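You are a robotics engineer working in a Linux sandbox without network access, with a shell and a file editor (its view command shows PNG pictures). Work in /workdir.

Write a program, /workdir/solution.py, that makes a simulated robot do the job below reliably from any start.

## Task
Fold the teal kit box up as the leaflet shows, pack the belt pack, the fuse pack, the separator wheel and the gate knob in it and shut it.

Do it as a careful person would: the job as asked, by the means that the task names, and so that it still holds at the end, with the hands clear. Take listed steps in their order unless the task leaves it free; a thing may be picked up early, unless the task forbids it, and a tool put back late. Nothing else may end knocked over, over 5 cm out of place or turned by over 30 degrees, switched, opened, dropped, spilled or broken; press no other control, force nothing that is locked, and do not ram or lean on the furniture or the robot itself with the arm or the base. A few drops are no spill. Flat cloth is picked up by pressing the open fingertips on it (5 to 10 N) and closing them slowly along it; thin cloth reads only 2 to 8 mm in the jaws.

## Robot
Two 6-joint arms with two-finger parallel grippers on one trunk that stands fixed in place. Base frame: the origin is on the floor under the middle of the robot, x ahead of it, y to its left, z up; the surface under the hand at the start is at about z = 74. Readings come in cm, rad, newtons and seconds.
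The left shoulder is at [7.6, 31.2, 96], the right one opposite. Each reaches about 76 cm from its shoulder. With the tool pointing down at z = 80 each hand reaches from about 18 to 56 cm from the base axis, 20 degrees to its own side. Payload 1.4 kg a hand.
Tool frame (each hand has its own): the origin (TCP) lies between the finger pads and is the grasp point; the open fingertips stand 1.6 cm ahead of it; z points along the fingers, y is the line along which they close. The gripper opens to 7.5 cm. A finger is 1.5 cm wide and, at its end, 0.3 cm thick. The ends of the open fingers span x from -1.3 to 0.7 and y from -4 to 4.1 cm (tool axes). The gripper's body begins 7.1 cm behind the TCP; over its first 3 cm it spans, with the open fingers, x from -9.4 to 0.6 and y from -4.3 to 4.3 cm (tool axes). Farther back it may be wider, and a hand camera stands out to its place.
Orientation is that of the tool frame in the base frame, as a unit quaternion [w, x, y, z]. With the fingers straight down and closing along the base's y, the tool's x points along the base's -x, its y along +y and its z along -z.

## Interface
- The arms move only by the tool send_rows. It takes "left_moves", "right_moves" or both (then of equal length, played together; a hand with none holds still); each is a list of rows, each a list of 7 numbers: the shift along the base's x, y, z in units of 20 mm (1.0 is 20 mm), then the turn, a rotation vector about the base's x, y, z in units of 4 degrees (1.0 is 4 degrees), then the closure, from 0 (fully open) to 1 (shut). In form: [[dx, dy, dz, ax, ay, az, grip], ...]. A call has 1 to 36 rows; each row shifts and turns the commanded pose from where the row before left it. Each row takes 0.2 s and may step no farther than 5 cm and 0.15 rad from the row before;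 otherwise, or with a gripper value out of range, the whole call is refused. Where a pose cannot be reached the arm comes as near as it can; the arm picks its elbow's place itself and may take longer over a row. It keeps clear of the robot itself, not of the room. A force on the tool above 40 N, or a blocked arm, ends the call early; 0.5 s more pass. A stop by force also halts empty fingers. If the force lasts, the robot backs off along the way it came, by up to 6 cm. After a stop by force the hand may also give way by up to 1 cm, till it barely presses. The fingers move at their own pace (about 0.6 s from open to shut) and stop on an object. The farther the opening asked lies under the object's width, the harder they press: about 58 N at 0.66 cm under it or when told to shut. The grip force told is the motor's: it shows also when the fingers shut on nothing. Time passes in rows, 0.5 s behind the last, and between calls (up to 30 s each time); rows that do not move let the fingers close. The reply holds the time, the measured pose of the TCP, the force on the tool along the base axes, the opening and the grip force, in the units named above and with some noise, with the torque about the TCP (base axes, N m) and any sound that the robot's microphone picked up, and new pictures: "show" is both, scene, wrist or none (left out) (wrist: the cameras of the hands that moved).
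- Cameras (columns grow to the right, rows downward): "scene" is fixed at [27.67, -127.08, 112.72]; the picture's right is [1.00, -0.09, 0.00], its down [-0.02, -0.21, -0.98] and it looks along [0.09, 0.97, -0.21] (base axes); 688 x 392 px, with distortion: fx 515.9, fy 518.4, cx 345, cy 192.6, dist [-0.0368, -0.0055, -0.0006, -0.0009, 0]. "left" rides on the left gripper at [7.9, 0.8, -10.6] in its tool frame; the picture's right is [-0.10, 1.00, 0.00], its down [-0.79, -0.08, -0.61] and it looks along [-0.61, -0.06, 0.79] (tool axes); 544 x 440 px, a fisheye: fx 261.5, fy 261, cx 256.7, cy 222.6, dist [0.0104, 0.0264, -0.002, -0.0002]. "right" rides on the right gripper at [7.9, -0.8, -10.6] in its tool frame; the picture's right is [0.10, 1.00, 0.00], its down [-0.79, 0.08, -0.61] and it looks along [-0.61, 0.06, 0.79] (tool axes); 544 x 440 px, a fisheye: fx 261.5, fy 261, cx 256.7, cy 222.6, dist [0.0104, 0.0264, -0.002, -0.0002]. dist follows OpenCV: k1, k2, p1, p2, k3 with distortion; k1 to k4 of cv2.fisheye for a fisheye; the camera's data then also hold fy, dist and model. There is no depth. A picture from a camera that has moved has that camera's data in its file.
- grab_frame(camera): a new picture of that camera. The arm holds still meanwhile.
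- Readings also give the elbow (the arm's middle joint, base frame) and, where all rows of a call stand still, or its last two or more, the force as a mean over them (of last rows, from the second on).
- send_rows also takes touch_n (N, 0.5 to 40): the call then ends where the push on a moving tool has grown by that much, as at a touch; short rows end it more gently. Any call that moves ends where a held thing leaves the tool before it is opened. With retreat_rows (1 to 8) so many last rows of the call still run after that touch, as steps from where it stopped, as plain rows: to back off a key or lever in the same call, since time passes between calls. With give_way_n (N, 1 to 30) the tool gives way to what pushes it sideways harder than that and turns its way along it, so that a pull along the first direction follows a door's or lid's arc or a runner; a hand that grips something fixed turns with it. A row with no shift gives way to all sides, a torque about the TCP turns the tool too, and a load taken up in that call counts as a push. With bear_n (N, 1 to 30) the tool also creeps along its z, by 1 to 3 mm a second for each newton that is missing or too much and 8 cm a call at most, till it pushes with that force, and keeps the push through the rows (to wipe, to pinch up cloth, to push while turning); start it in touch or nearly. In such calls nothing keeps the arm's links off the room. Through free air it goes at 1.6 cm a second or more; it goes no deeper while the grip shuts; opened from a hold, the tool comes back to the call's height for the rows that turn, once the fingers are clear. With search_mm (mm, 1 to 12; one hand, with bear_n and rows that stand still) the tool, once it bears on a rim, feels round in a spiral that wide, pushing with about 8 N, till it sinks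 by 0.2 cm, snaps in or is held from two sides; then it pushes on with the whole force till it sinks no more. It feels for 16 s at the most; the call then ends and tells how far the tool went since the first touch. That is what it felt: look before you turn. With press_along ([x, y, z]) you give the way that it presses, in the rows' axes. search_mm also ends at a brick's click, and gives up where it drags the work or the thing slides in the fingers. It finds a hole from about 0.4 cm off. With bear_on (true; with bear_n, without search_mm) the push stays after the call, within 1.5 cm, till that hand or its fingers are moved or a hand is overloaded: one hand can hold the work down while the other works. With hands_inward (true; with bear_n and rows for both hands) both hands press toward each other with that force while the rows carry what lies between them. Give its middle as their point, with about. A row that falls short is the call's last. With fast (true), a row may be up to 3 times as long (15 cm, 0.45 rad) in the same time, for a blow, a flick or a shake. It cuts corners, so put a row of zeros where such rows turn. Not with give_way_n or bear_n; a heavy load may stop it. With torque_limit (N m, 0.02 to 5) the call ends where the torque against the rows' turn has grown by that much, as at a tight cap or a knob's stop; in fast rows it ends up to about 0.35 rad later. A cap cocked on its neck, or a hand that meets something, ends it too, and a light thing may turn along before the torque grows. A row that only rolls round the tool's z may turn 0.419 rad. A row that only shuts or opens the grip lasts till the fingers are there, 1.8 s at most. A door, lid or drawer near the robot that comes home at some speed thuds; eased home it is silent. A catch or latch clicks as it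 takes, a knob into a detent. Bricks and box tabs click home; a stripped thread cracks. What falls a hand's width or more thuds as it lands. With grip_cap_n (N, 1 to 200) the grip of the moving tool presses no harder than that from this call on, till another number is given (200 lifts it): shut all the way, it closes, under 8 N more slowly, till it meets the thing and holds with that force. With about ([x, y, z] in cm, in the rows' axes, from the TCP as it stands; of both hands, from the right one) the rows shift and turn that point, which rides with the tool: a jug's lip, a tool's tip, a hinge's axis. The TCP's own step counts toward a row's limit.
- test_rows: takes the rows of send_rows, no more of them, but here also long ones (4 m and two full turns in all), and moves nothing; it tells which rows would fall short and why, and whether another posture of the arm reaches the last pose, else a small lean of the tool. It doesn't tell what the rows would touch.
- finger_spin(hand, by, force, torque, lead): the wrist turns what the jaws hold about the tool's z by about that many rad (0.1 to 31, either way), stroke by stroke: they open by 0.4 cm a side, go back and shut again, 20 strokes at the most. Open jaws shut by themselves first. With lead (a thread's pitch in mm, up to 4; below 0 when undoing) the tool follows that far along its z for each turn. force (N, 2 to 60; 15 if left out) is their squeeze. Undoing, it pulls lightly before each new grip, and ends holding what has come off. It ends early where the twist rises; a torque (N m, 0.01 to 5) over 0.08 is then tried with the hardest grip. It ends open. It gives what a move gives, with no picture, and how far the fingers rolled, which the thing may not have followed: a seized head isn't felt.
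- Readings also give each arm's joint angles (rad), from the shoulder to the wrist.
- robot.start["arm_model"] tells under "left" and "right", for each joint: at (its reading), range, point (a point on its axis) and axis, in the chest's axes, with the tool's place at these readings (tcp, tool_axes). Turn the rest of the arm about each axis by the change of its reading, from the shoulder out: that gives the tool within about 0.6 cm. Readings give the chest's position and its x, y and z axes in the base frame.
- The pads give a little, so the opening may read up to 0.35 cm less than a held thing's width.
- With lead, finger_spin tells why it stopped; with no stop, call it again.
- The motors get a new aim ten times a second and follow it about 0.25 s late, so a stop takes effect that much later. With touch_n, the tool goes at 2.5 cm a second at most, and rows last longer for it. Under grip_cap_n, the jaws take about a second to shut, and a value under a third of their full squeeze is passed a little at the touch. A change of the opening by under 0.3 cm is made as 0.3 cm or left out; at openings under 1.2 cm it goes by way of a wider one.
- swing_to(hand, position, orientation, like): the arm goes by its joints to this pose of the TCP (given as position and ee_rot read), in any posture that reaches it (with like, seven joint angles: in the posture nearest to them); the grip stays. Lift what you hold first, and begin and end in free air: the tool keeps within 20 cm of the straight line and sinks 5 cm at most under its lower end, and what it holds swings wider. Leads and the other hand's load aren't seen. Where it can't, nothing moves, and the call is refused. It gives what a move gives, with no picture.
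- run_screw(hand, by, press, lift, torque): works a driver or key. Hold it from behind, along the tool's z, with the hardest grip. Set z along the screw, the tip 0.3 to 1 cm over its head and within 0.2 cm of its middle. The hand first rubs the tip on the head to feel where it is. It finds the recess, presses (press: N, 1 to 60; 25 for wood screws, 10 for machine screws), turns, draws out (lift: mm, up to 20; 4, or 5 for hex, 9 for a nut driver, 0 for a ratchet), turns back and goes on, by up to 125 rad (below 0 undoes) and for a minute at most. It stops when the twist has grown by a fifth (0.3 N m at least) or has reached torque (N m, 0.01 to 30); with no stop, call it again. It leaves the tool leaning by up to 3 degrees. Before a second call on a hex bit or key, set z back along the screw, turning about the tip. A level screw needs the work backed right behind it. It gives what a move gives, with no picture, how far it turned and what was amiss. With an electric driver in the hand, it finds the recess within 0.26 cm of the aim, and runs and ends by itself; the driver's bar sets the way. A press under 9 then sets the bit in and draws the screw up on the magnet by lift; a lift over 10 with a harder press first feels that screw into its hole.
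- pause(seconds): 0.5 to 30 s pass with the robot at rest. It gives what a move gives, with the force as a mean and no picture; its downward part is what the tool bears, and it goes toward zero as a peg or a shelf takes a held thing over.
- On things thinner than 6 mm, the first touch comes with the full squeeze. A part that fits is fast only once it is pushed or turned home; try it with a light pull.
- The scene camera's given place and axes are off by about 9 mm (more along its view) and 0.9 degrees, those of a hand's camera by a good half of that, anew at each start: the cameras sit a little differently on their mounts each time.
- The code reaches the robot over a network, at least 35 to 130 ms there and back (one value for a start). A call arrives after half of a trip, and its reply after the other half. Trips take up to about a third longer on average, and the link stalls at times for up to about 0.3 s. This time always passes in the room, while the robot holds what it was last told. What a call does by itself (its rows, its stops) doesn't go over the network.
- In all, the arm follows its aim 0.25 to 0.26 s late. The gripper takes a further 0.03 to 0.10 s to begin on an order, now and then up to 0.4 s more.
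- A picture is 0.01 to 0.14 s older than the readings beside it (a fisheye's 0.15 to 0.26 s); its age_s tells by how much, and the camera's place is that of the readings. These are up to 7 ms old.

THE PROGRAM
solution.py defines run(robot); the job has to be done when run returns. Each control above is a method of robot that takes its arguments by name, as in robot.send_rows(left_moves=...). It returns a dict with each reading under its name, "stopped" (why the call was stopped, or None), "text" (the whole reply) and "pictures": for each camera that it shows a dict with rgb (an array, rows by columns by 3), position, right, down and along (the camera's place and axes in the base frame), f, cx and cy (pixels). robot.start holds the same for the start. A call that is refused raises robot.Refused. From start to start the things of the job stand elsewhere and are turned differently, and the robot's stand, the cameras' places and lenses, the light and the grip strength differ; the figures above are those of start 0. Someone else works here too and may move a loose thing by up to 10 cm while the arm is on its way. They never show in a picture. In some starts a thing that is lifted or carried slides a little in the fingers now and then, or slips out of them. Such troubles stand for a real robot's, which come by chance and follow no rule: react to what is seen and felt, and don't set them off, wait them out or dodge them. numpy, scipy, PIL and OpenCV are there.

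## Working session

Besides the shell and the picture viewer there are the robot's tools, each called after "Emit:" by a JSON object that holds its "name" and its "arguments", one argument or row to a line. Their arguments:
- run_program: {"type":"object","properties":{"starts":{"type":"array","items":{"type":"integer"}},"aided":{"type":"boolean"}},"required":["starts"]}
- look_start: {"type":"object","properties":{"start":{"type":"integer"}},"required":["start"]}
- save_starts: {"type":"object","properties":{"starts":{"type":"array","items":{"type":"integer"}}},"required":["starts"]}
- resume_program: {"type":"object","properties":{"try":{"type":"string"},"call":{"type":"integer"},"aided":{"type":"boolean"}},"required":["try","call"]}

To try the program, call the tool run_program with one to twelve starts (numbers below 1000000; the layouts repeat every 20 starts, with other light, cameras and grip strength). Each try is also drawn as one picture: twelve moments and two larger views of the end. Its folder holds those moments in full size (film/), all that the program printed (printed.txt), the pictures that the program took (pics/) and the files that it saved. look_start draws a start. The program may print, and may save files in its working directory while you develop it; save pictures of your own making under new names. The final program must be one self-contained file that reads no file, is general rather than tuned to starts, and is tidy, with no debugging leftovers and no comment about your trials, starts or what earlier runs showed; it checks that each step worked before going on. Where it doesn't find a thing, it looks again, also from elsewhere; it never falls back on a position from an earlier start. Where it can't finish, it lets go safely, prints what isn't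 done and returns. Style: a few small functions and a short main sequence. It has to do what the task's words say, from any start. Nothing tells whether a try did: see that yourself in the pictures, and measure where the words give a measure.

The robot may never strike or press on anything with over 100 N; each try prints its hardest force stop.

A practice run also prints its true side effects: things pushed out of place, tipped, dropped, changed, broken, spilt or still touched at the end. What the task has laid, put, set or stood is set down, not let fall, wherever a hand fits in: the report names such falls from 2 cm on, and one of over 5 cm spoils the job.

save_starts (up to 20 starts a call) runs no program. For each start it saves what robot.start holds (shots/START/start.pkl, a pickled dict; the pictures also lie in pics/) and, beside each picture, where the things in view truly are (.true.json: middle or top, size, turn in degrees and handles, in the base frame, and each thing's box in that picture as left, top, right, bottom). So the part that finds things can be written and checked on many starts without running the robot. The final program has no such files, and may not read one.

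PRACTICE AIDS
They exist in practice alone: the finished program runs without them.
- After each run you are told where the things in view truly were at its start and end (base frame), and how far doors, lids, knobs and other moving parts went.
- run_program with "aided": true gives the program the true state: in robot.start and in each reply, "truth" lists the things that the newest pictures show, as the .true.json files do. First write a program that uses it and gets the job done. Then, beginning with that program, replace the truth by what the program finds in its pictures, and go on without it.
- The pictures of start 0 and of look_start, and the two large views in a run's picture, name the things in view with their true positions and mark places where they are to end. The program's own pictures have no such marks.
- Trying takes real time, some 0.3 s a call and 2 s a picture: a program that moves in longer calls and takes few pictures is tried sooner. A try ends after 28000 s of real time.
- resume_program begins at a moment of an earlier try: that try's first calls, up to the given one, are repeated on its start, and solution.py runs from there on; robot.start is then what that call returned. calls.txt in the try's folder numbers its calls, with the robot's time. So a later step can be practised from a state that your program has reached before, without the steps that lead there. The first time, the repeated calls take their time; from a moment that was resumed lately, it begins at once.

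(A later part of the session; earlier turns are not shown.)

```bash
cd /workdir/dev; cat p3_rig.py p4_bench.py
```

```text
# ---------------------------------------------------------------- moving and looking

TIP = np.array([0.3, 0, 1.6])  # the end of the shut fingers, in the tool frame
OPEN, SHUT = 0.0, 1.0


def closure(gap):
    return float(np.clip(1 - gap / 7.5, 0, 1))


def hand_at(tip, yaw=0, lean=(0, 0)):
    """Tool pose with the fingers' end at `tip`. At yaw 0 the camera is toward -x; the wrist leans toward `lean`."""
    tilt = twist(np.r_[0, 0, 0, -lean[1], lean[0], 0])
    return shift(tip) @ tilt @ turn(Z, yaw) @ turn(Y, 180) @ shift(-TIP)


def finger_at(tip, yaw, lean, side, gap=7.5):
    """As hand_at, for the end of one open finger: the one on this side (+1 or -1) along the tool's y."""
    return hand_at(tip, yaw, lean) @ shift(0, -side * (gap / 2 + 0.15), 0)


class Rig:
    """The robot, moved in true coordinates."""

    def __init__(self, robot):
        self.robot, self.now = robot, robot.start
        self.belief = Belief(robot.start)
        self.aim = {hand: read_pose(self.now, hand) for hand in HANDS}
        self.goal = dict(self.aim)
        self.push = {hand: np.zeros(3) for hand in HANDS}
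        self.grip = {hand: closure(self.now[hand + "_grip_width"]) for hand in HANDS}
        self.clicks = 0

    @property
    def box(self):
        return self.belief.box()

    def angle(self, crease):
        return self.belief.angles()[crease]

    def pose(self, hand):
        """Where the tool truly is."""
        return self.belief.error(hand, read_joints(self.now, hand)) @ read_pose(self.now, hand)

    def tip(self, hand, side=0):
        """Where the fingers' end is, or that of the finger on one side, in the box frame."""
        return apply(inv(self.box) @ self.pose(hand), TIP + side * (self.now[hand + "_grip_width"] / 2 + 0.15) * Y)

    def aims(self, hand, poses, pushes):
        """What to tell the arm for the tool to be at these true poses and to push with these forces."""
        arm, q, aims = self.belief.arms[hand], read_joints(self.now, hand), []
        for pose, push in zip(poses, pushes):
            for _ in range(2):
                q, miss = arm.solve(inv(self.belief.error(hand, q)) @ pose, q)
            if miss > 0.1 or q[2] < 32:
                raise Failed(f"a place is out of the {hand} arm's reach")
            aims.append(arm.lead(q, push) @ inv(self.belief.error(hand, q)) @ pose)
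        return aims

    def move(self, paths, speed=10, grip=None, push=None, carrying=False, **options):
        """Takes hands through lists of true poses in step, at `speed` cm/s. Tells whether they got through.

        `grip` and `push` give a hand's closure and force: one for all of its poses, or one for each.
        """
        ends = {hand: [pose @ shift(TIP) for pose in [self.goal[hand], *path]] for hand, path in paths.items()}
        steps = {hand: np.array([between(a, b) for a, b in zip(way, way[1:])]) for hand, way in ends.items()}
        pushes = {hand: np.vstack([self.push[hand], np.broadcast_to((push or {}).get(hand, 0), (len(path), 3))])
                  for hand, path in paths.items()}
        cm, deg = 0.2 * speed, min(0.6 * speed + 2, 7)
        counts = np.max([np.linalg.norm(steps[hand][:, :3], axis=1) / cm + np.linalg.norm(np.diff(pushes[hand], axis=0), axis=1) / 2.5
                         for hand in paths] + [np.linalg.norm(step[:, 3:], axis=1) / deg for step in steps.values()], 0)
        legs = [(leg, (i + 1) / n) for leg, n in enumerate(np.ceil(counts + 1e-6).astype(int)) for i in range(n)]
        rows = {}
        for hand, path in paths.items():
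            poses = [moved(ends[hand][leg], t * steps[hand][leg]) @ shift(-TIP) for leg, t in legs]
            forces = [(1 - t) * pushes[hand][leg] + t * pushes[hand][leg + 1] for leg, t in legs]
            grips = np.broadcast_to((grip or {}).get(hand, self.grip[hand]), len(path))
            rows[hand] = list(zip(self.aims(hand, poses, forces), poses, forces, [grips[leg] for leg, _ in legs]))
        first = 0
        while first < len(legs):
            held = {hand: (self.aim[hand], self.goal[hand], self.push[hand], self.grip[hand]) for hand in HANDS}
            stop = self.send({hand: rows[hand][first:first + 36] for hand in rows}, **options)
            first += stop or 36
            if stop:  # that takes all aims back to where the hands are; card that slid in the jaws is no reason to stop
                harmless = "held thing left" in self.now["text"] and not carrying
                held.update({hand: rows[hand][first - 1] for hand in rows})
                self.send({hand: [(moved(self.aim[hand], t * between(self.aim[hand], aim)), *rest) for t in np.arange(1, 9) / 8]
                           for hand, (aim, *rest) in held.items() if harmless or hand not in rows})
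                if not harmless:
                    return False
        return True

    def send(self, rows, **options):
        """Plays rows of (aim, true pose, force, closure). Tells in which row it was stopped, or 0."""
        if not rows:
            return 0
        moves = {hand + "_moves": [[*(between(a[0], b[0]) / [2, 2, 2, 4, 4, 4]).tolist(), float(b[3])]
                                   for a, b in zip([[self.aim[hand]]] + way, way)] for hand, way in rows.items()}
        self.now = self.robot.send_rows(**moves, **options)
        self.clicks += self.now["text"].count("click")
        row = re.search(r"row (\d+)", self.now["text"])
        stop = int(row[1]) if row else int(bool(self.now["stopped"]))
        for hand, way in rows.items():
            self.aim[hand], self.goal[hand], self.push[hand], self.grip[hand] = way[-1]
        for hand in HANDS if stop else ():
            self.aim[hand], self.goal[hand], self.push[hand] = read_pose(self.now, hand), self.pose(hand), np.zeros(3)
        return stop

    def go(self, hand, *poses, grip=None, push=(0, 0, 0), **options):
        """Takes one hand through poses, with forces, in the box frame."""
        return self.move({hand: [self.box @ pose for pose in poses]}, grip=None if grip is None else {hand: grip},
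                         push={hand: np.array(push) @ self.box[:3, :3].T}, **options)

    def play(self, hand, way, speed):
        """As go, for a list of (pose, closure, force)."""
        poses, grips, pushes = zip(*way)
        return self.go(hand, *poses, grip=grips, push=pushes, speed=speed)

    def wait(self, seconds):
        self.now = self.robot.pause(seconds=seconds)

    def view(self, hand):
        self.wait(0.5)
        return View(hand, self.robot.grab_frame(camera=hand)["pictures"][hand], self.now)

    def look(self, hand):
        """Corrects the belief by a new picture."""
        self.belief.loosen(0.3, 0.7)
        if self.belief.see(self.view(hand), WIDE_SEARCH) is False:
            raise Amiss("the box is not as expected")

    def press(self, hand, pose, force):
        """Presses down at a pose that just touches, with at least so many newtons."""
        push, height = 0.4 * force, apply(pose, TIP)[2]
        for _ in range(4):
            self.go(hand, shift(0, 0, -0.2) @ pose, push=-push * Z, speed=4)
            lacking = force - self.now[hand + "_force"][2]
            if self.tip(hand)[2] < height - 1.3:
                raise Amiss("there is nothing under the fingers")
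            if lacking < 1:
                break
            push += min(0.7 * lacking + 1, 6)

    def park(self, *hands):
        """Takes hands up and out to their own sides, one after the other."""
        for hand in hands:
            s, pose = OUTWARD[hand], self.goal[hand]
            height = max(apply(pose, TIP)[2], TABLE + 8.5)
            up = shift(0, 0, height - apply(pose, TIP)[2]) @ pose
            aside = shift(0, 8 * s * (s * pose[1, 3] < 12), 0) @ up
            self.move({hand: [up, aside, hand_at((36, 30 * s, max(height, TABLE + 11)), -50 * s, (0, 12 * s))]}, speed=14)


# ---------------------------------------------------------------- the bench and the things on it

# Each thing's length, width and height, and its place in the box.
THINGS = {"belt pack": ((7.5, 4.5, 1.8), (3.6, 2.3)), "fuse pack": ((5.5, 3.5, 1.7), (-4.3, 2.6)),
          "separator wheel": ((4.4, 4.4, 1.8), (3.4, -3.5)), "gate knob": ((4.0, 4.0, 2.0), (-3.4, -3.5))}
FINE = np.dstack(np.meshgrid(np.arange(10, 90, 0.25), np.arange(-70, 70, 0.25), indexing="ij"))
GRID = FINE[::4, ::4]  # the cells of the bench's map, 1 cm wide
# Where the left hand looks from, the right one alike: place, yaw and lean.
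OVERVIEWS = [((33, 36, 96), 0, (8, 0)), ((47, 34, 94), 0, (-17, 0))]
BOX_VIEWS = [((36, 22, 94), -20, (0, 0)), ((40, 14, 90), -80, (0, 15)), ((42, 12, 88), 10, (-15, 20)),
             ((34, 14, 88), -45, (10, 20))]


def station(hand, place, yaw, lean):
    s = OUTWARD[hand]
    return hand_at((place[0], s * place[1] - 3, place[2]), s * yaw, (lean[0], s * lean[1]))


def colour_maps(belief, view, height):
    """Where a view shows which colour, on a level plane. Colours are told by how they differ from the wood's."""
    points = np.dstack([FINE, np.full(FINE.shape[:2], TABLE + height)])
    pixels = np.float32(project(view.picture, apply(inv(belief.camera(view)), points)))
    rgb = cv2.remap(view.rgb, pixels, None, cv2.INTER_LINEAR) + 4
    tint = np.log(np.dstack([rgb[..., 0] / rgb[..., 1], rgb[..., 2] / rgb[..., 1], rgb.max(-1) / view.white]))
    woody = (np.abs(tint - (0.27, -0.45, 0)) < (0.17, 0.23, 0.7)).all(-1)
    wood = np.median(np.r_[tint[woody], [(0.26, -0.4, -0.1)]], 0)
    red, blue, light = np.moveaxis(tint - wood, -1, 0)
    warmth = (rgb[..., 0] - rgb[..., 2]) / view.white / np.exp(wood[2])
    return {"wood": (np.abs(red) < 0.11) & (np.abs(blue) < 0.14) & (light > -0.6),
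            "teal": (red < -0.5) & (blue < 0.55),
            "belt pack": (red - blue > 0.3) & (blue < -0.1) & (red < 0.6),
            "fuse pack": (blue > 0.58) & (red < -0.3),
            "separator wheel": (red > 0.4) & (red + blue > 0.4),
            "gate knob": (warmth < 0.2) & (light < -0.15) & (np.abs(red + 0.13) < 0.27) & (np.abs(blue - 0.25) < 0.3)}


def sightings(belief, view):
    """The things that a view shows whole, each as (doubt, name, x, y, direction of its length)."""
    maps, eye, found = colour_maps(belief, view, 0.9), belief.camera(view)[:3, 3], []
    for name, (size, _) in THINGS.items():
        mask = cv2.morphologyEx(np.uint8(maps[name]), cv2.MORPH_CLOSE, np.ones((3, 3)))
        for contour in cv2.findContours(mask, cv2.RETR_EXTERNAL, cv2.CHAIN_APPROX_SIMPLE)[0]:
            hull = cv2.convexHull(contour)
            middle, sides, angle = cv2.minAreaRect(np.float32(FINE[hull[:, 0, 1], hull[:, 0, 0]]))
            slant = np.linalg.norm(middle - eye[:2]) / (eye[2] - TABLE)
            excess = np.sort(sides)[::-1] + 0.25 - size[:2]
            if slant < 1.6 and -1 < excess.min() and excess.max() < 0.8 + 2 * slant:
                blob = cv2.fillConvexPoly(np.zeros_like(mask), hull, 1)
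                ring = cv2.dilate(blob, np.ones((13, 13))) > cv2.dilate(blob, np.ones((7, 7)))
                alone = (maps["wood"] | maps["teal"])[ring].mean()
                if alone > 0.4 and mask[blob > 0].mean() > 0.5:
                    found.append((slant + 3 * (1 - alone), name, *middle, angle + 90 * (sides[0] < sides[1])))
    return found


def cover(points):
    """The cells within the convex hull of points."""
    cells = np.int32(np.round(points[:, :2] - GRID[0, 0]))[:, ::-1]
    return cv2.fillConvexPoly(np.zeros(GRID.shape[:2], np.uint8), cv2.convexHull(cells.copy()), 1) > 0


def box_cover(belief):
    """The cells under the box."""
    points = apply(belief.box(), edge_points(belief.angles()))
    return np.any([cover(points[EDGE_PANEL == i]) for i in range(len(PANELS))], 0)


def radius(name):
    length, width, _ = THINGS[name][0]
    return length / 2 if length == width else np.hypot(length, width) / 2


class Bench:
    """Where the bench's top is free, where the things lie, and where the box can be worked on."""

    def __init__(self, belief, views):
        seen = sorted((found for view in views for found in sightings(belief, view)), reverse=True)
        self.places = {name: np.array(place) for _, name, *place in seen}
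        top = np.any([colour_maps(belief, view, 0)["wood"][::4, ::4] for view in views], 0)
        top |= ndimage.binary_dilation(box_cover(belief))
        for name in self.places:
            top |= self.distance(name) < radius(name) + 1
        parts = ndimage.label(ndimage.binary_opening(ndimage.binary_closing(top), np.ones((3, 3))))[0]
        top = ndimage.binary_fill_holes(parts == np.bincount(parts[parts > 0]).argmax())
        x, y = GRID[:, 0, 0], GRID[0, :, 1]
        edge = x[np.argmax(top[:, np.abs(y) < 45].mean(1) > 0.75)]
        leaflet = x[np.argmax((x > 45) & ~top[:, np.abs(y + 4) < 24].all(1))]
        self.top = top & (x >= edge)[:, None]
        self.far = np.clip(leaflet - 18, 34, 37)  # the box's x for work on its far half
        self.near = min(np.clip(edge + 18, 40, 49), max(leaflet - 14.5, 39.3))  # and on its near half
        print(f"edge {edge} leaflet {leaflet} far {self.far} near {self.near}", {k[:4]: v for k, v in self.places.items()})  # dbg

    def distance(self, name):
        return np.linalg.norm(GRID - self.places[name][:2], axis=-1)

    def route(self, belief, name, penalty):
        """A way on which a thing can slide, clear of all else, to a cell with a low penalty."""
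        free = self.top & ~box_cover(belief)
        for other in set(self.places) - {name}:
            free &= self.distance(other) > radius(other)
        room = ndimage.distance_transform_edt(free) - radius(name)
        steps, toll = np.hypot(*np.mgrid[-1:2, -1:2]), 3 * np.maximum(2 - room, 0) ** 2
        total = ending = penalty + 10 * np.maximum(4 - room, 0)
        for _ in range(80):
            total = np.minimum(total, ndimage.grey_erosion(total, structure=-steps) + toll)
        cells = [np.unravel_index(self.distance(name).argmin(), total.shape)]
        while total[cells[-1]] < ending[cells[-1]]:
            i, j = cells[-1]
            di, dj = divmod((total[i - 1:i + 2, j - 1:j + 2] + steps + 99 * (steps == 0)).argmin(), 3)
            cells.append((i + di - 1, j + dj - 1))
        return [GRID[cell] for cell in cells[:0:-4][::-1]]


def survey(rig):
    """Finds the blank, calibrates both arms on it and maps the bench."""
    belief, views = rig.belief, []
    for place in OVERVIEWS + BOX_VIEWS:
        rig.move({hand: [station(hand, *place)] for hand in HANDS}, grip=dict.fromkeys(HANDS, OPEN), speed=15)
        views += [rig.view(hand) for hand in HANDS]
    for hand in HANDS:
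        belief.see_fingertips([view for view in views if view.hand == hand])
    first = next((view for view in views[5:] + views[:5] if belief.find(view, 21, 76)), None)
    if first is None:
        raise Failed("the flat box was not found")
    for view in views:
        if view is not first:
            belief.see(view, WIDE_SEARCH)
    rig.park("left", "right")
    return Bench(belief, views)
```

```bash
cd /workdir/dev; cat p5_things.py p6_fold.py
```

```text
# ---------------------------------------------------------------- moving the things

SHOULDERS = {"left": np.array([6.0, 31.0]), "right": np.array([6.0, -31.0])}
GRASP = hand_at((-0.7, 0, 0.35), 0, (-10, 0))  # the tool, from the middle of a thing's underside


def hand_for(place):
    return "left" if place[1] > -4 else "right"


def reaching(hand, place, height):
    """A pose for the fingers' end anywhere on a hand's side: the farther out, the more it leans."""
    s, way = OUTWARD[hand], place[:2] - SHOULDERS[hand]
    lean = -np.interp(np.linalg.norm(way), (44, 54, 62, 72), (0, 20, 36, 55)) * unit(way)
    lean += np.interp(place[0], (20, 30), (20, 0)), s * np.interp(place[0], (50, 58), (0, 10))
    bearing = np.degrees(np.arctan2(way[1], way[0]))
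    return hand_at((*place[:2], TABLE + height), np.clip(s * bearing - 80, -112, -50) * s, lean)


def awkwardness(hand, places, margin):
    """By how many cm places miss lying a margin inside the patch where a hand can grasp at any yaw."""
    outside = np.maximum(np.linalg.norm(places - SHOULDERS[hand], axis=-1) - 48, 34 - places[..., 0])
    return np.maximum(outside + margin, 0)


def glance(rig, bench, hand, name):
    """Looks for a thing from where a hand is, and notes all that it sees from near. Tells whether it saw it."""
    seen = sorted(sightings(rig.belief, rig.view(hand)), reverse=True)
    bench.places.update({thing: np.array(place) for doubt, thing, *place in seen if doubt < 1.5 or thing == name})
    note_things(rig, bench, seen)  # dbg
    return any(thing == name for _, thing, *_ in seen)


def seek(rig, bench, name):
    """Looks all over the bench for a thing."""
    bench.places.pop(name, None)
    for place in OVERVIEWS + [((30, 42, 92), -50, (5, 0)), ((44, 44, 90), 20, (-10, -10)), ((38, 14, 99), -10, (0, 0))]:
        for hand in HANDS:
            rig.move({hand: [station(hand, *place)]}, grip={hand: OPEN}, speed=14)
            found = glance(rig, bench, hand, name)
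            rig.park(hand)
            if found:
                return
    raise Failed(f"the {name} was not found")


def hover(rig, bench, name, pose_at):
    """Brings a hand over a thing, till a look from there shows that it is still where it was."""
    for _ in range(4):
        if name not in bench.places:
            seek(rig, bench, name)
        before, hand = bench.places[name], hand_for(bench.places[name])
        rig.move({hand: [shift(0, 0, 8) @ pose_at(hand, before)]}, grip={hand: OPEN}, speed=14)
        if not glance(rig, bench, hand, name):
            rig.park(hand)
            del bench.places[name]
        elif np.linalg.norm((bench.places[name] - before)[:2]) < 2:
            return hand
        else:
            raise Amiss(f"the {name} has been moved")
    raise Failed(f"the {name} does not show from near")


def slide(rig, bench, name, zone):
    """Slides a thing under the fingertips, to where it is out of a zone and easy to grasp."""
    height = THINGS[name][0][2]
    hand = hover(rig, bench, name, lambda hand, place: reaching(hand, place, height))
    margin = ndimage.distance_transform_edt(~zone) - ndimage.distance_transform_edt(zone) - radius(name)
    way = bench.route(rig.belief, name, 50 * np.maximum(2.5 - margin, 0) + 15 * awkwardness(hand, GRID, 2.5))
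    start = reaching(hand, bench.places[name], height)
    rig.move({hand: [shift(0, 0, z) @ start for z in (4, 0.8)]}, grip={hand: SHUT}, speed=6)
    rig.press(hand, inv(rig.box) @ start, 7)
    grabbed = apply(rig.pose(hand), TIP)[:2] - bench.places[name][:2]
    rig.move({hand: [reaching(hand, place, height - 0.3) for place in [bench.places[name], *way]]}, speed=5, push={hand: -5 * Z})
    end = apply(rig.pose(hand), TIP)[:2]
    bench.places[name][:2] = end - grabbed
    rig.move({hand: [reaching(hand, end, height + z) for z in (0, 2, 8)]}, speed=6, grip={hand: [SHUT, SHUT, OPEN]})
    glance(rig, bench, hand, name)
    rig.park(hand)


def clear(rig, bench, zone):
    """Slides the things out of a zone, the outermost first."""
    for _ in range(8):
        inside = [name for name in bench.places if (zone & (bench.distance(name) < radius(name))).any()]
        if not inside:
            return
        try:
            slide(rig, bench, max(inside, key=lambda name: abs(bench.places[name][1])), zone)
        except Amiss:
            rig.park(*HANDS)
    raise Failed("the things could not be got out of the way")


def grasp_pose(hand, name, place):
    """The tool's pose for grasping a thing across its width."""
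    length, width, _ = THINGS[name][0]
    way = place[:2] - SHOULDERS[hand]
    handy = np.degrees(np.arctan2(way[1], way[0])) - 15 * OUTWARD[hand]
    yaw = handy if length == width else handy + (place[2] - handy + 90) % 180 - 90
    return shift(*place[:2], TABLE) @ turn(Z, yaw) @ GRASP


def pick(rig, bench, name):
    """Grasps a thing and lifts it a little. Gives the hand that has it."""
    hand = hover(rig, bench, name, lambda hand, place: grasp_pose(hand, name, place))
    pose = grasp_pose(hand, name, bench.places[name])
    rig.move({hand: [shift(0, 0, 3) @ pose]}, speed=6)
    lag = between(rig.pose(hand), rig.goal[hand])[:3].clip(-0.7, 0.7)
    rig.move({hand: [shift(lag) @ pose]}, speed=4)
    rig.move({hand: [shift(lag) @ pose]}, grip={hand: SHUT}, grip_cap_n=35)
    note(rig, f"grasp {rig.now[hand + '_grip_width']}", [hand])  # dbg
    carry(rig, hand, name, [shift(0, 0, 1.8) @ pose], 4)
    return hand


def carry(rig, hand, name, poses, speed):
    """Moves a hand that holds a thing, and makes sure that it still does."""
    through = rig.move({hand: poses}, speed=speed, carrying=True)
    if not through or abs(rig.now[hand + "_grip_width"] - THINGS[name][0][1]) > 0.9:
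        raise Amiss(f"the {name} is not in the fingers")


def put_in(rig, hand, name):
    """Carries a thing over the walls or the lid, and sets it down at its place in the box."""
    (length, width, _), place = THINGS[name]
    down = rig.box @ shift(*place, CARD) @ turn(Z, 90 * (hand == "right" and length == width)) @ GRASP
    over = 7.3 if hand == "right" else edge_points(rig.belief.angles())[:, 2].max() + 3
    aside = shift(0, 32 if hand == "left" else -13, 0) @ down
    carry(rig, hand, name, [shift(0, 0, 2.4) @ aside, shift(0, 0, over) @ aside, shift(0, 0, over) @ down, shift(0, 0, 7.3) @ down], 10)
    rig.belief.loosen(0.3, 0.7)
    rig.belief.see(rig.view(hand))
    down = rig.box @ shift(*place, CARD) @ turn(Z, 90 * (hand == "right" and length == width)) @ GRASP
    carry(rig, hand, name, [shift(0, 0, 7) @ down, shift(0, 0, 1) @ down], 5)
    rig.move({hand: [shift(0, 0, -0.3) @ down]}, speed=2, push={hand: -2 * Z})
    note(rig, f"set {rig.now[hand + '_grip_width']}", [hand])  # dbg
    rig.move({hand: [down] * 4}, grip={hand: closure(width + 1.2)}, grip_cap_n=200)
    rig.move({hand: [shift(0, 0, 3) @ down, shift(0, 0, 9) @ down]}, speed=6)
    rig.move({hand: [shift(0, 0, max(over, 11)) @ down]}, grip={hand: OPEN})


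def is_packed(rig, bench, name):
    """Whether a thing was last seen inside the box."""
    return name in bench.places and (np.abs(apply(inv(rig.box), (*bench.places[name][:2], TABLE))[:2]) < (8, 6.5)).all()


def pack(rig, bench, name):
    for _ in range(7):
        if name not in bench.places:
            seek(rig, bench, name)
        if is_packed(rig, bench, name):
            return
        hand, zone = hand_for(bench.places[name]), ndimage.binary_dilation(box_cover(rig.belief), iterations=7)
        try:
            if awkwardness(hand, bench.places[name][:2], 0) > 0 or (zone & (bench.distance(name) < 1)).any():
                slide(rig, bench, name, zone)
                continue
            put_in(rig, pick(rig, bench, name), name)
            if not glance(rig, bench, hand, name):
                del bench.places[name]
        except Amiss as why:
            print(f"Again: {why}.")
            rig.move({hand: [rig.goal[hand]] * 4}, grip={hand: OPEN}, grip_cap_n=200)
        rig.park(hand)
    raise Failed(f"the {name} could not be packed")


# ---------------------------------------------------------------- folding

def enter(rig, hand, pose, grip):
    """Brings a hand from its own side to above a pose, and has a look from there."""
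    up = shift(0, 0, 8.5 - apply(pose, TIP)[2]) @ pose
    rig.go(hand, shift(0, 8 * OUTWARD[hand], 0) @ up, up, grip=grip, speed=14)
    rig.look(hand)


def hold(rig, hand, pose, force):
    """Holds the card down with the shut fingers."""
    enter(rig, hand, pose, SHUT)
    rig.go(hand, shift(0, 0, 0.8) @ pose)
    rig.press(hand, pose, force)


def inspect(rig, hand, point, choices, height=14):
    """Measures the box's place and the angles of some creases, from above a point of it."""
    for further in 0, 4, 8:
        above = rig.box @ hand_at((point[0] + 3, point[1] + further * OUTWARD[hand], height + further), -4 * further * OUTWARD[hand])
        way = apply(above, TIP)[:2] - SHOULDERS[hand]
        back = np.maximum(np.linalg.norm(way) - 46, 0) * -unit(way) + (max(0, 32 - above[0, 3]), 0)
        rig.move({hand: [shift(*back, 0) @ above]}, grip={hand: OPEN}, speed=14)
        rig.belief.loosen(1, 2)
        if rig.belief.measure(rig.view(hand), choices):
            compare(rig, "seen")  # dbg
            return rig.park(hand)
    raise Failed("the box does not look as it should")


def drag(rig, goal):
    """Slides the box along the bench under both hands."""
    def pads(place, height):
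        return {"left": hand_at(apply(box_at(*place), (0, 19, height)), -45, (0, 15)),
                "right": hand_at(apply(box_at(*place), (0, -1.5, height)), 25, (0, -12))}

    def tips():
        return np.array([apply(rig.pose(hand), TIP)[:2] @ (1, 1j) for hand in HANDS])

    rig.move({hand: [pose] for hand, pose in pads(rig.belief.place, 8.5).items()}, grip=dict.fromkeys(HANDS, SHUT), speed=14)
    for hand in HANDS:
        rig.look(hand)
    aim = place = rig.belief.place
    rig.move({hand: [pose] for hand, pose in pads(place, 1).items()})
    for hand, pose in pads(place, CARD).items():
        rig.press(hand, inv(rig.box) @ pose, 8)
    held = (tips() - place[:2] @ (1, 1j)) / np.exp(1j * np.radians(place[2]))
    for _ in range(3):
        way = np.linspace(aim, aim + goal - place, 4)[1:]
        rig.move({hand: [pads(p, CARD - 0.3)[hand] for p in way] for hand in HANDS}, speed=5, push=dict(rig.push))
        angle = np.angle(np.diff(tips()) / np.diff(held))[0]
        middle = tips().mean() - held.mean() * np.exp(1j * angle)
        aim, place = way[-1], np.array([middle.real, middle.imag, np.degrees(angle)])
        if np.abs((goal - place) / (0.5, 0.7, 2)).max() < 1:
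            break
    rig.belief.x[BOX_PART] = place
    rig.move({hand: [shift(0, 0, z) @ rig.pose(hand) for z in (1, 10)] for hand in HANDS})
    rig.belief.loosen(2, 5)
    for hand in HANDS:
        rig.look(hand)
    compare(rig, "dragged")  # dbg
    rig.park(*HANDS)


def bring_box(rig, bench, x, y):
    """Gets the box to a place, square to the robot, with nothing in the way of the work."""
    goal = np.array([x, y, 0])
    for _ in range(3):
        if np.abs((goal - rig.belief.place) / (1.1, 2, 3.5)).max() < 1:
            return
        zone = (np.abs(GRID - ((bench.far + bench.near) / 2, -1)) < ((bench.near - bench.far) / 2 + 17, 32)).all(-1)
        for place in np.linspace(rig.belief.place, goal, 6):
            zone |= cover(apply(box_at(*place), edge_points(rig.belief.angles(), -1)))
        clear(rig, bench, zone)
        drag(rig, goal)


class Flap:
    """A panel beside a flat one, as a hand works on it."""

    def __init__(self, hand, spot, out, length, lean, aside=0):
        """`spot` is on the crease and `out` points across it; the wrist leans outward and aside."""
        self.hand, self.length, self.lean, self.aside = hand, length, lean, aside
        self.spot, self.out = np.r_[spot, 0.0], np.r_[out, 0.0]
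        self.yaw = -90 * OUTWARD[hand] * abs(out[0])
        self.side = int(np.sign(hand_at((0, 0, 0), self.yaw)[:3, 1] @ self.out))

    def at(self, x, z, gap=7.5, lean=0):
        """The outer finger's end x outside the crease and z above it."""
        lean = self.aside * OUTWARD[self.hand] * Y + (self.lean + lean) * self.out
        return finger_at(self.spot + x * self.out + z * Z, self.yaw, lean[:2], self.side, gap)

    def finger(self, rig):
        """Where the outer finger's end is: how far outside the crease, and how far above it."""
        tip = rig.tip(self.hand, self.side) - self.spot
        return np.array([tip @ self.out, tip[2]])

    def lift(self, rig):
        """Leans a fingertip on the flat panel's edge and draws it up by friction, so that it stays ajar."""
        hand, length = self.hand, self.length
        rig.go(hand, self.at(length + 1.3, 0.8), grip=OPEN)
        rig.press(hand, self.at(length + 1.3, -CARD), 11)
        note(rig, "down", [hand], side=self.side)  # dbg
        down, rise = rig.push[hand][2] * Z, np.clip(self.finger(rig)[1] + 0.35, -0.4, 0.5)
        rig.go(hand, self.at(length, -CARD - 0.2), self.at(*polar(length, 9) + (0, rise)),
               push=[down - 9 * self.out, -9 * self.out], speed=1.5)
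        note(rig, "edge", [hand], side=self.side)  # dbg
        off = self.finger(rig)[0] - length
        if abs(off) < 1.5:
            rig.go(hand, *[self.at(*polar(length, a) + (off, rise)) for a in (22, 35, 48)], push=-9 * self.out, speed=3)
            note(rig, "lifted", [hand], side=self.side)  # dbg
        if abs(off) >= 1.5 or self.finger(rig)[0] < polar(length, 48)[0] + off - 2.2:
            raise Amiss("the finger slipped off the card's edge")
        rig.go(hand, self.at(*polar(length, 35) + (off, rise)), self.at(length + 1 + off, 2.2), speed=4)

    def bend(self, rig, angle):
        """Pushes the panel from ajar over to `angle`, holds it there a while and lets it spring back."""
        hand, length, height = self.hand, self.length, self.length - 2
        rig.go(hand, self.at(length + 1, 2.2), self.at(length + 0.9, 0.4), grip=OPEN, speed=5)
        rig.go(hand, *[self.at(*polar(length, a) - (0, 1.6)) for a in (25, 40, 55)], self.at(0.5, height, 6, 4),
               self.at(-0.6, height, 4.5, 8), grip=[OPEN, OPEN, OPEN, 0.2, 0.4], push=-4 * self.out, speed=4)
        x = height / np.tan(np.radians(min(angle, 128)))
        for push in 4, 6, 8:
            rig.go(hand, self.at(x, height, 3, 10), grip=0.6, push=-push * self.out, speed=4)
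            note(rig, "over", [hand], side=self.side)  # dbg
            if self.finger(rig)[0] < x + 0.5:
                break
        if angle > 128:
            normal = polar(1, angle + 94)
            bent = self.at(*polar(length - 1.7, angle + 4) - 0.25 * normal, 3, 10)
            rig.go(hand, bent, bent, push=np.outer((3.5, 8), normal[0] * self.out + normal[1] * Z), speed=4)
        rig.wait(8)
        note(rig, "bent", [hand], side=self.side, cam=hand)  # dbg
        rig.go(hand, self.at(x, height, 3, 10), self.at(3, height + 0.6, 3), self.at(3, length + 1.5, 3), speed=6)


# For each flap: how it is worked on, how the other hand holds the card, and how far it has to be bent to stay up.
FLAPS = {
    "far side": (Flap("right", (9.65, -1), (1, 0), 5.5, 9, 22), hand_at((-1.5, 3, CARD), -110, (-20, 22)), 150),
    "near side": (Flap("left", (-9.65, 0.5), (-1, 0), 5.5, 6, 22), hand_at((1.5, -5.5, CARD), 60, (10, -28)), 150),
    "far wing": (Flap("left", (9.24, 23), (1, 0), 4.62, 9, 22), hand_at((-1.5, 19, CARD), 110, (-20, -22)), 158),
    "near wing": (Flap("right", (-9.24, 22.5), (-1, 0), 4.62, 6, 18.5), hand_at((1.5, 27.5, CARD), -60, (10, 30)), 158),
    "flap": (Flap("left", (0, 28.96), (0, 1), 4.59, 12), hand_at((0, 18, CARD), 0, (0, -25)), 110),
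}


def fold_flap(rig, crease, attempt):
    flap, holder, angle = FLAPS[crease]
    hands = ("right", "left") if flap.spot[1] < 10 else ("left", "right")
    for hand in hands:
        if hand == flap.hand:
            enter(rig, hand, flap.at(flap.length + 1, 0), OPEN)
        else:
            hold(rig, hand, holder, 24)
    if rig.angle(crease) < 14:
        flap.lift(rig)
    flap.bend(rig, min(angle + 5 * attempt * (rig.angle(crease) > 14), 165))
    rig.park(*hands[::-1])


def fold_ear(rig, crease, attempt):
    """Sweeps an ear round its upright crease, from outside to well past square."""
    s, e = (1 if "far" in crease else -1), (1 if "back" in crease else -1)
    hand, yaw = ("left", 60 + 10 * s) if e > 0 else ("right", -80 - 8 * s)

    def at(angle, z=1.0):
        beyond, inside = polar(4.6, angle)
        lean = s * np.interp(angle, (30, 150), (6, -16)) - 4 * (s > 0 and e > 0), 18 * e
        return hand_at((s * (9.65 - inside), e * (7.8 + beyond), z), yaw, lean)

    def push(angle):
        beyond, inside = polar(1.3 * (angle > 0), angle + 90)
        return -s * inside, e * beyond, 0

    hold(rig, OTHER[hand], hand_at((0, -16, CARD), 20, (0, -15)) if e > 0 else hand_at((0, 21, CARD), -20, (0, 15)), 12)
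    angles = np.linspace(-38 if rig.angle(crease) < 45 else 10, 166, 13)
    enter(rig, hand, at(angles[0]), SHUT)
    rig.go(hand, *map(at, angles), push=list(map(push, angles)), speed=4)
    note(rig, "ear", [hand], cam=hand)  # dbg
    rig.go(hand, *map(at, (145, 125, 105, 85, 65)), at(65, 8), speed=6)
    rig.park(hand, OTHER[hand])


def astride(x, z, outer, lean=15, push=(0, 0)):
    """The inner finger's end x outside the front crease and z above it, the other one at least `outer` outside it."""
    gap = min(max(0, outer - x - 0.3) / np.cos(np.radians(lean)), 7.5)
    return finger_at((0, -8.17 - x, z), 0, (0, -lean), 1, gap), closure(gap), (0, -push[0], push[1])


def pinching(gap, z, up=0):
    """The jaws across the front wall, with the inner wall between them."""
    return hand_at((-0.8, -8.4 + gap / 2, z), 0, (-6, 0)), closure(gap), (0, 0, up)


def raise_front(rig):
    """Pushes the front wall up from flat, and the inner wall over till it is level."""
    rim = Flap("right", (0, -13.66), (0, -1), 5.94, 12)
    enter(rig, "right", rim.at(7, 0), OPEN)
    if edge_points(rig.belief.angles())[EDGE_PANEL == list(PANELS).index("inner"), 2].max() < 1.3:
        rim.lift(rig)
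    rig.go("right", rim.at(7.5, 6), speed=6)
    rig.play("right", [astride(13.5, 6, 0), astride(13, 0.2, 0)], 6)
    rig.play("right", [astride(11.3, 0.2, 0, push=(-3, 0))]
             + [astride(*polar(11.43, a) + (0.3, -1.8), 0.7, push=(-3, 0)) for a in (20, 35, 50, 65, 80, 90)], 4)
    note(rig, "up", ["right"], side=1, cam="left")  # dbg
    rig.play("right", [astride(*polar(4.2, a) + (0, 5.6), 2, push=polar(3, a + 90)) for a in range(105, 181, 15)], 3)


def roll_front(rig, crease, attempt):
    """Rolls the inner wall over the ears and down, and presses its tabs home."""
    if rig.angle("front") < 84:
        hold(rig, "left", hand_at((-1, 3.5, CARD), 0, (-12, 20)), 22)
        if rig.angle("front") < 35:
            raise_front(rig)
        else:
            rig.play("right", [astride(-1, 14, 8), astride(-2.8, 6.6, 8), astride(-4.2, 6, 2)], 6)
        note(rig, "over", ["right"], side=1, cam="left")  # dbg
        rig.play("right", [astride(*polar(3.4, a) + (-0.68, 5.49) - polar(0.3, a + 90), outer, lean, (0, -4))
                           for a, outer, lean in ((195, 1.5, 15), (210, 1.1, 11), (225, 0.7, 7.5))]
                 + [pinching(3.3, 2), pinching(3.2, 1.3)], 2)
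        note(rig, "low", ["right"], side=1, cam="left")  # dbg
        for gap, z in (2.6, 1.3), (2.2, 1.5), (1.8, 1.8), (1.4, 2.0), (0.9, 2.1), (0.5, 2.1):
            rig.play("right", [pinching(gap, z, 2)] * 2, 1)
        note(rig, f"pinch {rig.now['right_grip_width']}", ["right"], side=1, cam="left")  # dbg
        for z, push in (1.8, 8), (1.4, 12), (1.2, 15), (1.0, 20):
            rig.go("right", pinching(0.9, z)[0], grip=SHUT, push=-push * Z, speed=1, grip_cap_n=35)
        note(rig, f"pushed {rig.now['right_grip_width']}", ["right"], side=1, cam="left")  # dbg
        rig.go("right", pinching(0.9, 1.2)[0], speed=5, grip_cap_n=200)
        rig.go("right", *[pinching(1, z)[0] for z in (1.2, 1.2, 1.2, 8)], grip=0.6, speed=5)
        rig.park("right", "left")
        inspect(rig, "right", (0, -6), FRONT_STATES)
    if rig.angle("front") >= 84:
        seat_tabs(rig)


def seat_tabs(rig):
    for u in -5, 5:
        pose = hand_at((u, -8.3, 5.8), 90)
        if u < 0:
            enter(rig, "right", pose, SHUT)
        rig.go("right", shift(0, 0, 2.5) @ pose, shift(0, 0, 0.5) @ pose, speed=5)
        rig.press("right", pose, 30)
        note(rig, f"seat {rig.clicks}", ["right"], cam="right")  # dbg
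        rig.go("right", pose, shift(0, 0, 3) @ pose, speed=4)
    rig.park("right")


FRONT_STATES = {"front": (0, 10, 25, 40, 52, 64, 76, 90), "rim": (0, 15, 35, 60, 90), "inner": (0, 25, 60, 90)}
# In order: the crease, how it is folded, which half of the box is worked on, the box's y, and the angles that will do.
FOLDS = [("far side", fold_flap, "far", -11.5, (86, 104)), ("near side", fold_flap, "near", -11.5, (86, 104)),
         ("near back ear", fold_ear, "near", -11.5, (72, 112)), ("near front ear", fold_ear, "near", -11.5, (72, 112)),
         ("far back ear", fold_ear, "far", -9, (72, 112)), ("far front ear", fold_ear, "far", -9, (72, 112)),
         ("front", roll_front, "far", -9, (85, 95)), ("far wing", fold_flap, "far", -9, (90, 115)),
         ("near wing", fold_flap, "near", -10.5, (90, 115)), ("flap", fold_flap, "middle", -10.5, (55, 90))]


def fold(rig, bench, crease, how, half, y, wanted):
    """Folds a crease, and again for as long as a look shows that it has not stayed."""
    middle = np.mean(PANELS[crease][3], 0).clip((-9.5, -6), (9.5, 28))
    choices = FRONT_STATES if crease == "front" else {crease: range(0, 125, 6)}
    for attempt in range(5):
        if wanted[0] < rig.angle(crease) < wanted[1]:
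            return
        try:
            bring_box(rig, bench, {"far": bench.far, "near": bench.near, "middle": 39.5}[half], y)
            how(rig, crease, attempt)
        except Amiss as why:
            print(f"Again: {why}.")
            rig.park(*HANDS)
        inspect(rig, "left" if middle[1] > 3 else "right", middle, choices)
        mark(rig, bench, crease.replace(" ", "_") + "_" * attempt)  # dbg
    if not wanted[0] < rig.angle(crease) < wanted[1]:
        raise Failed(f"the {crease} does not stay folded")
```

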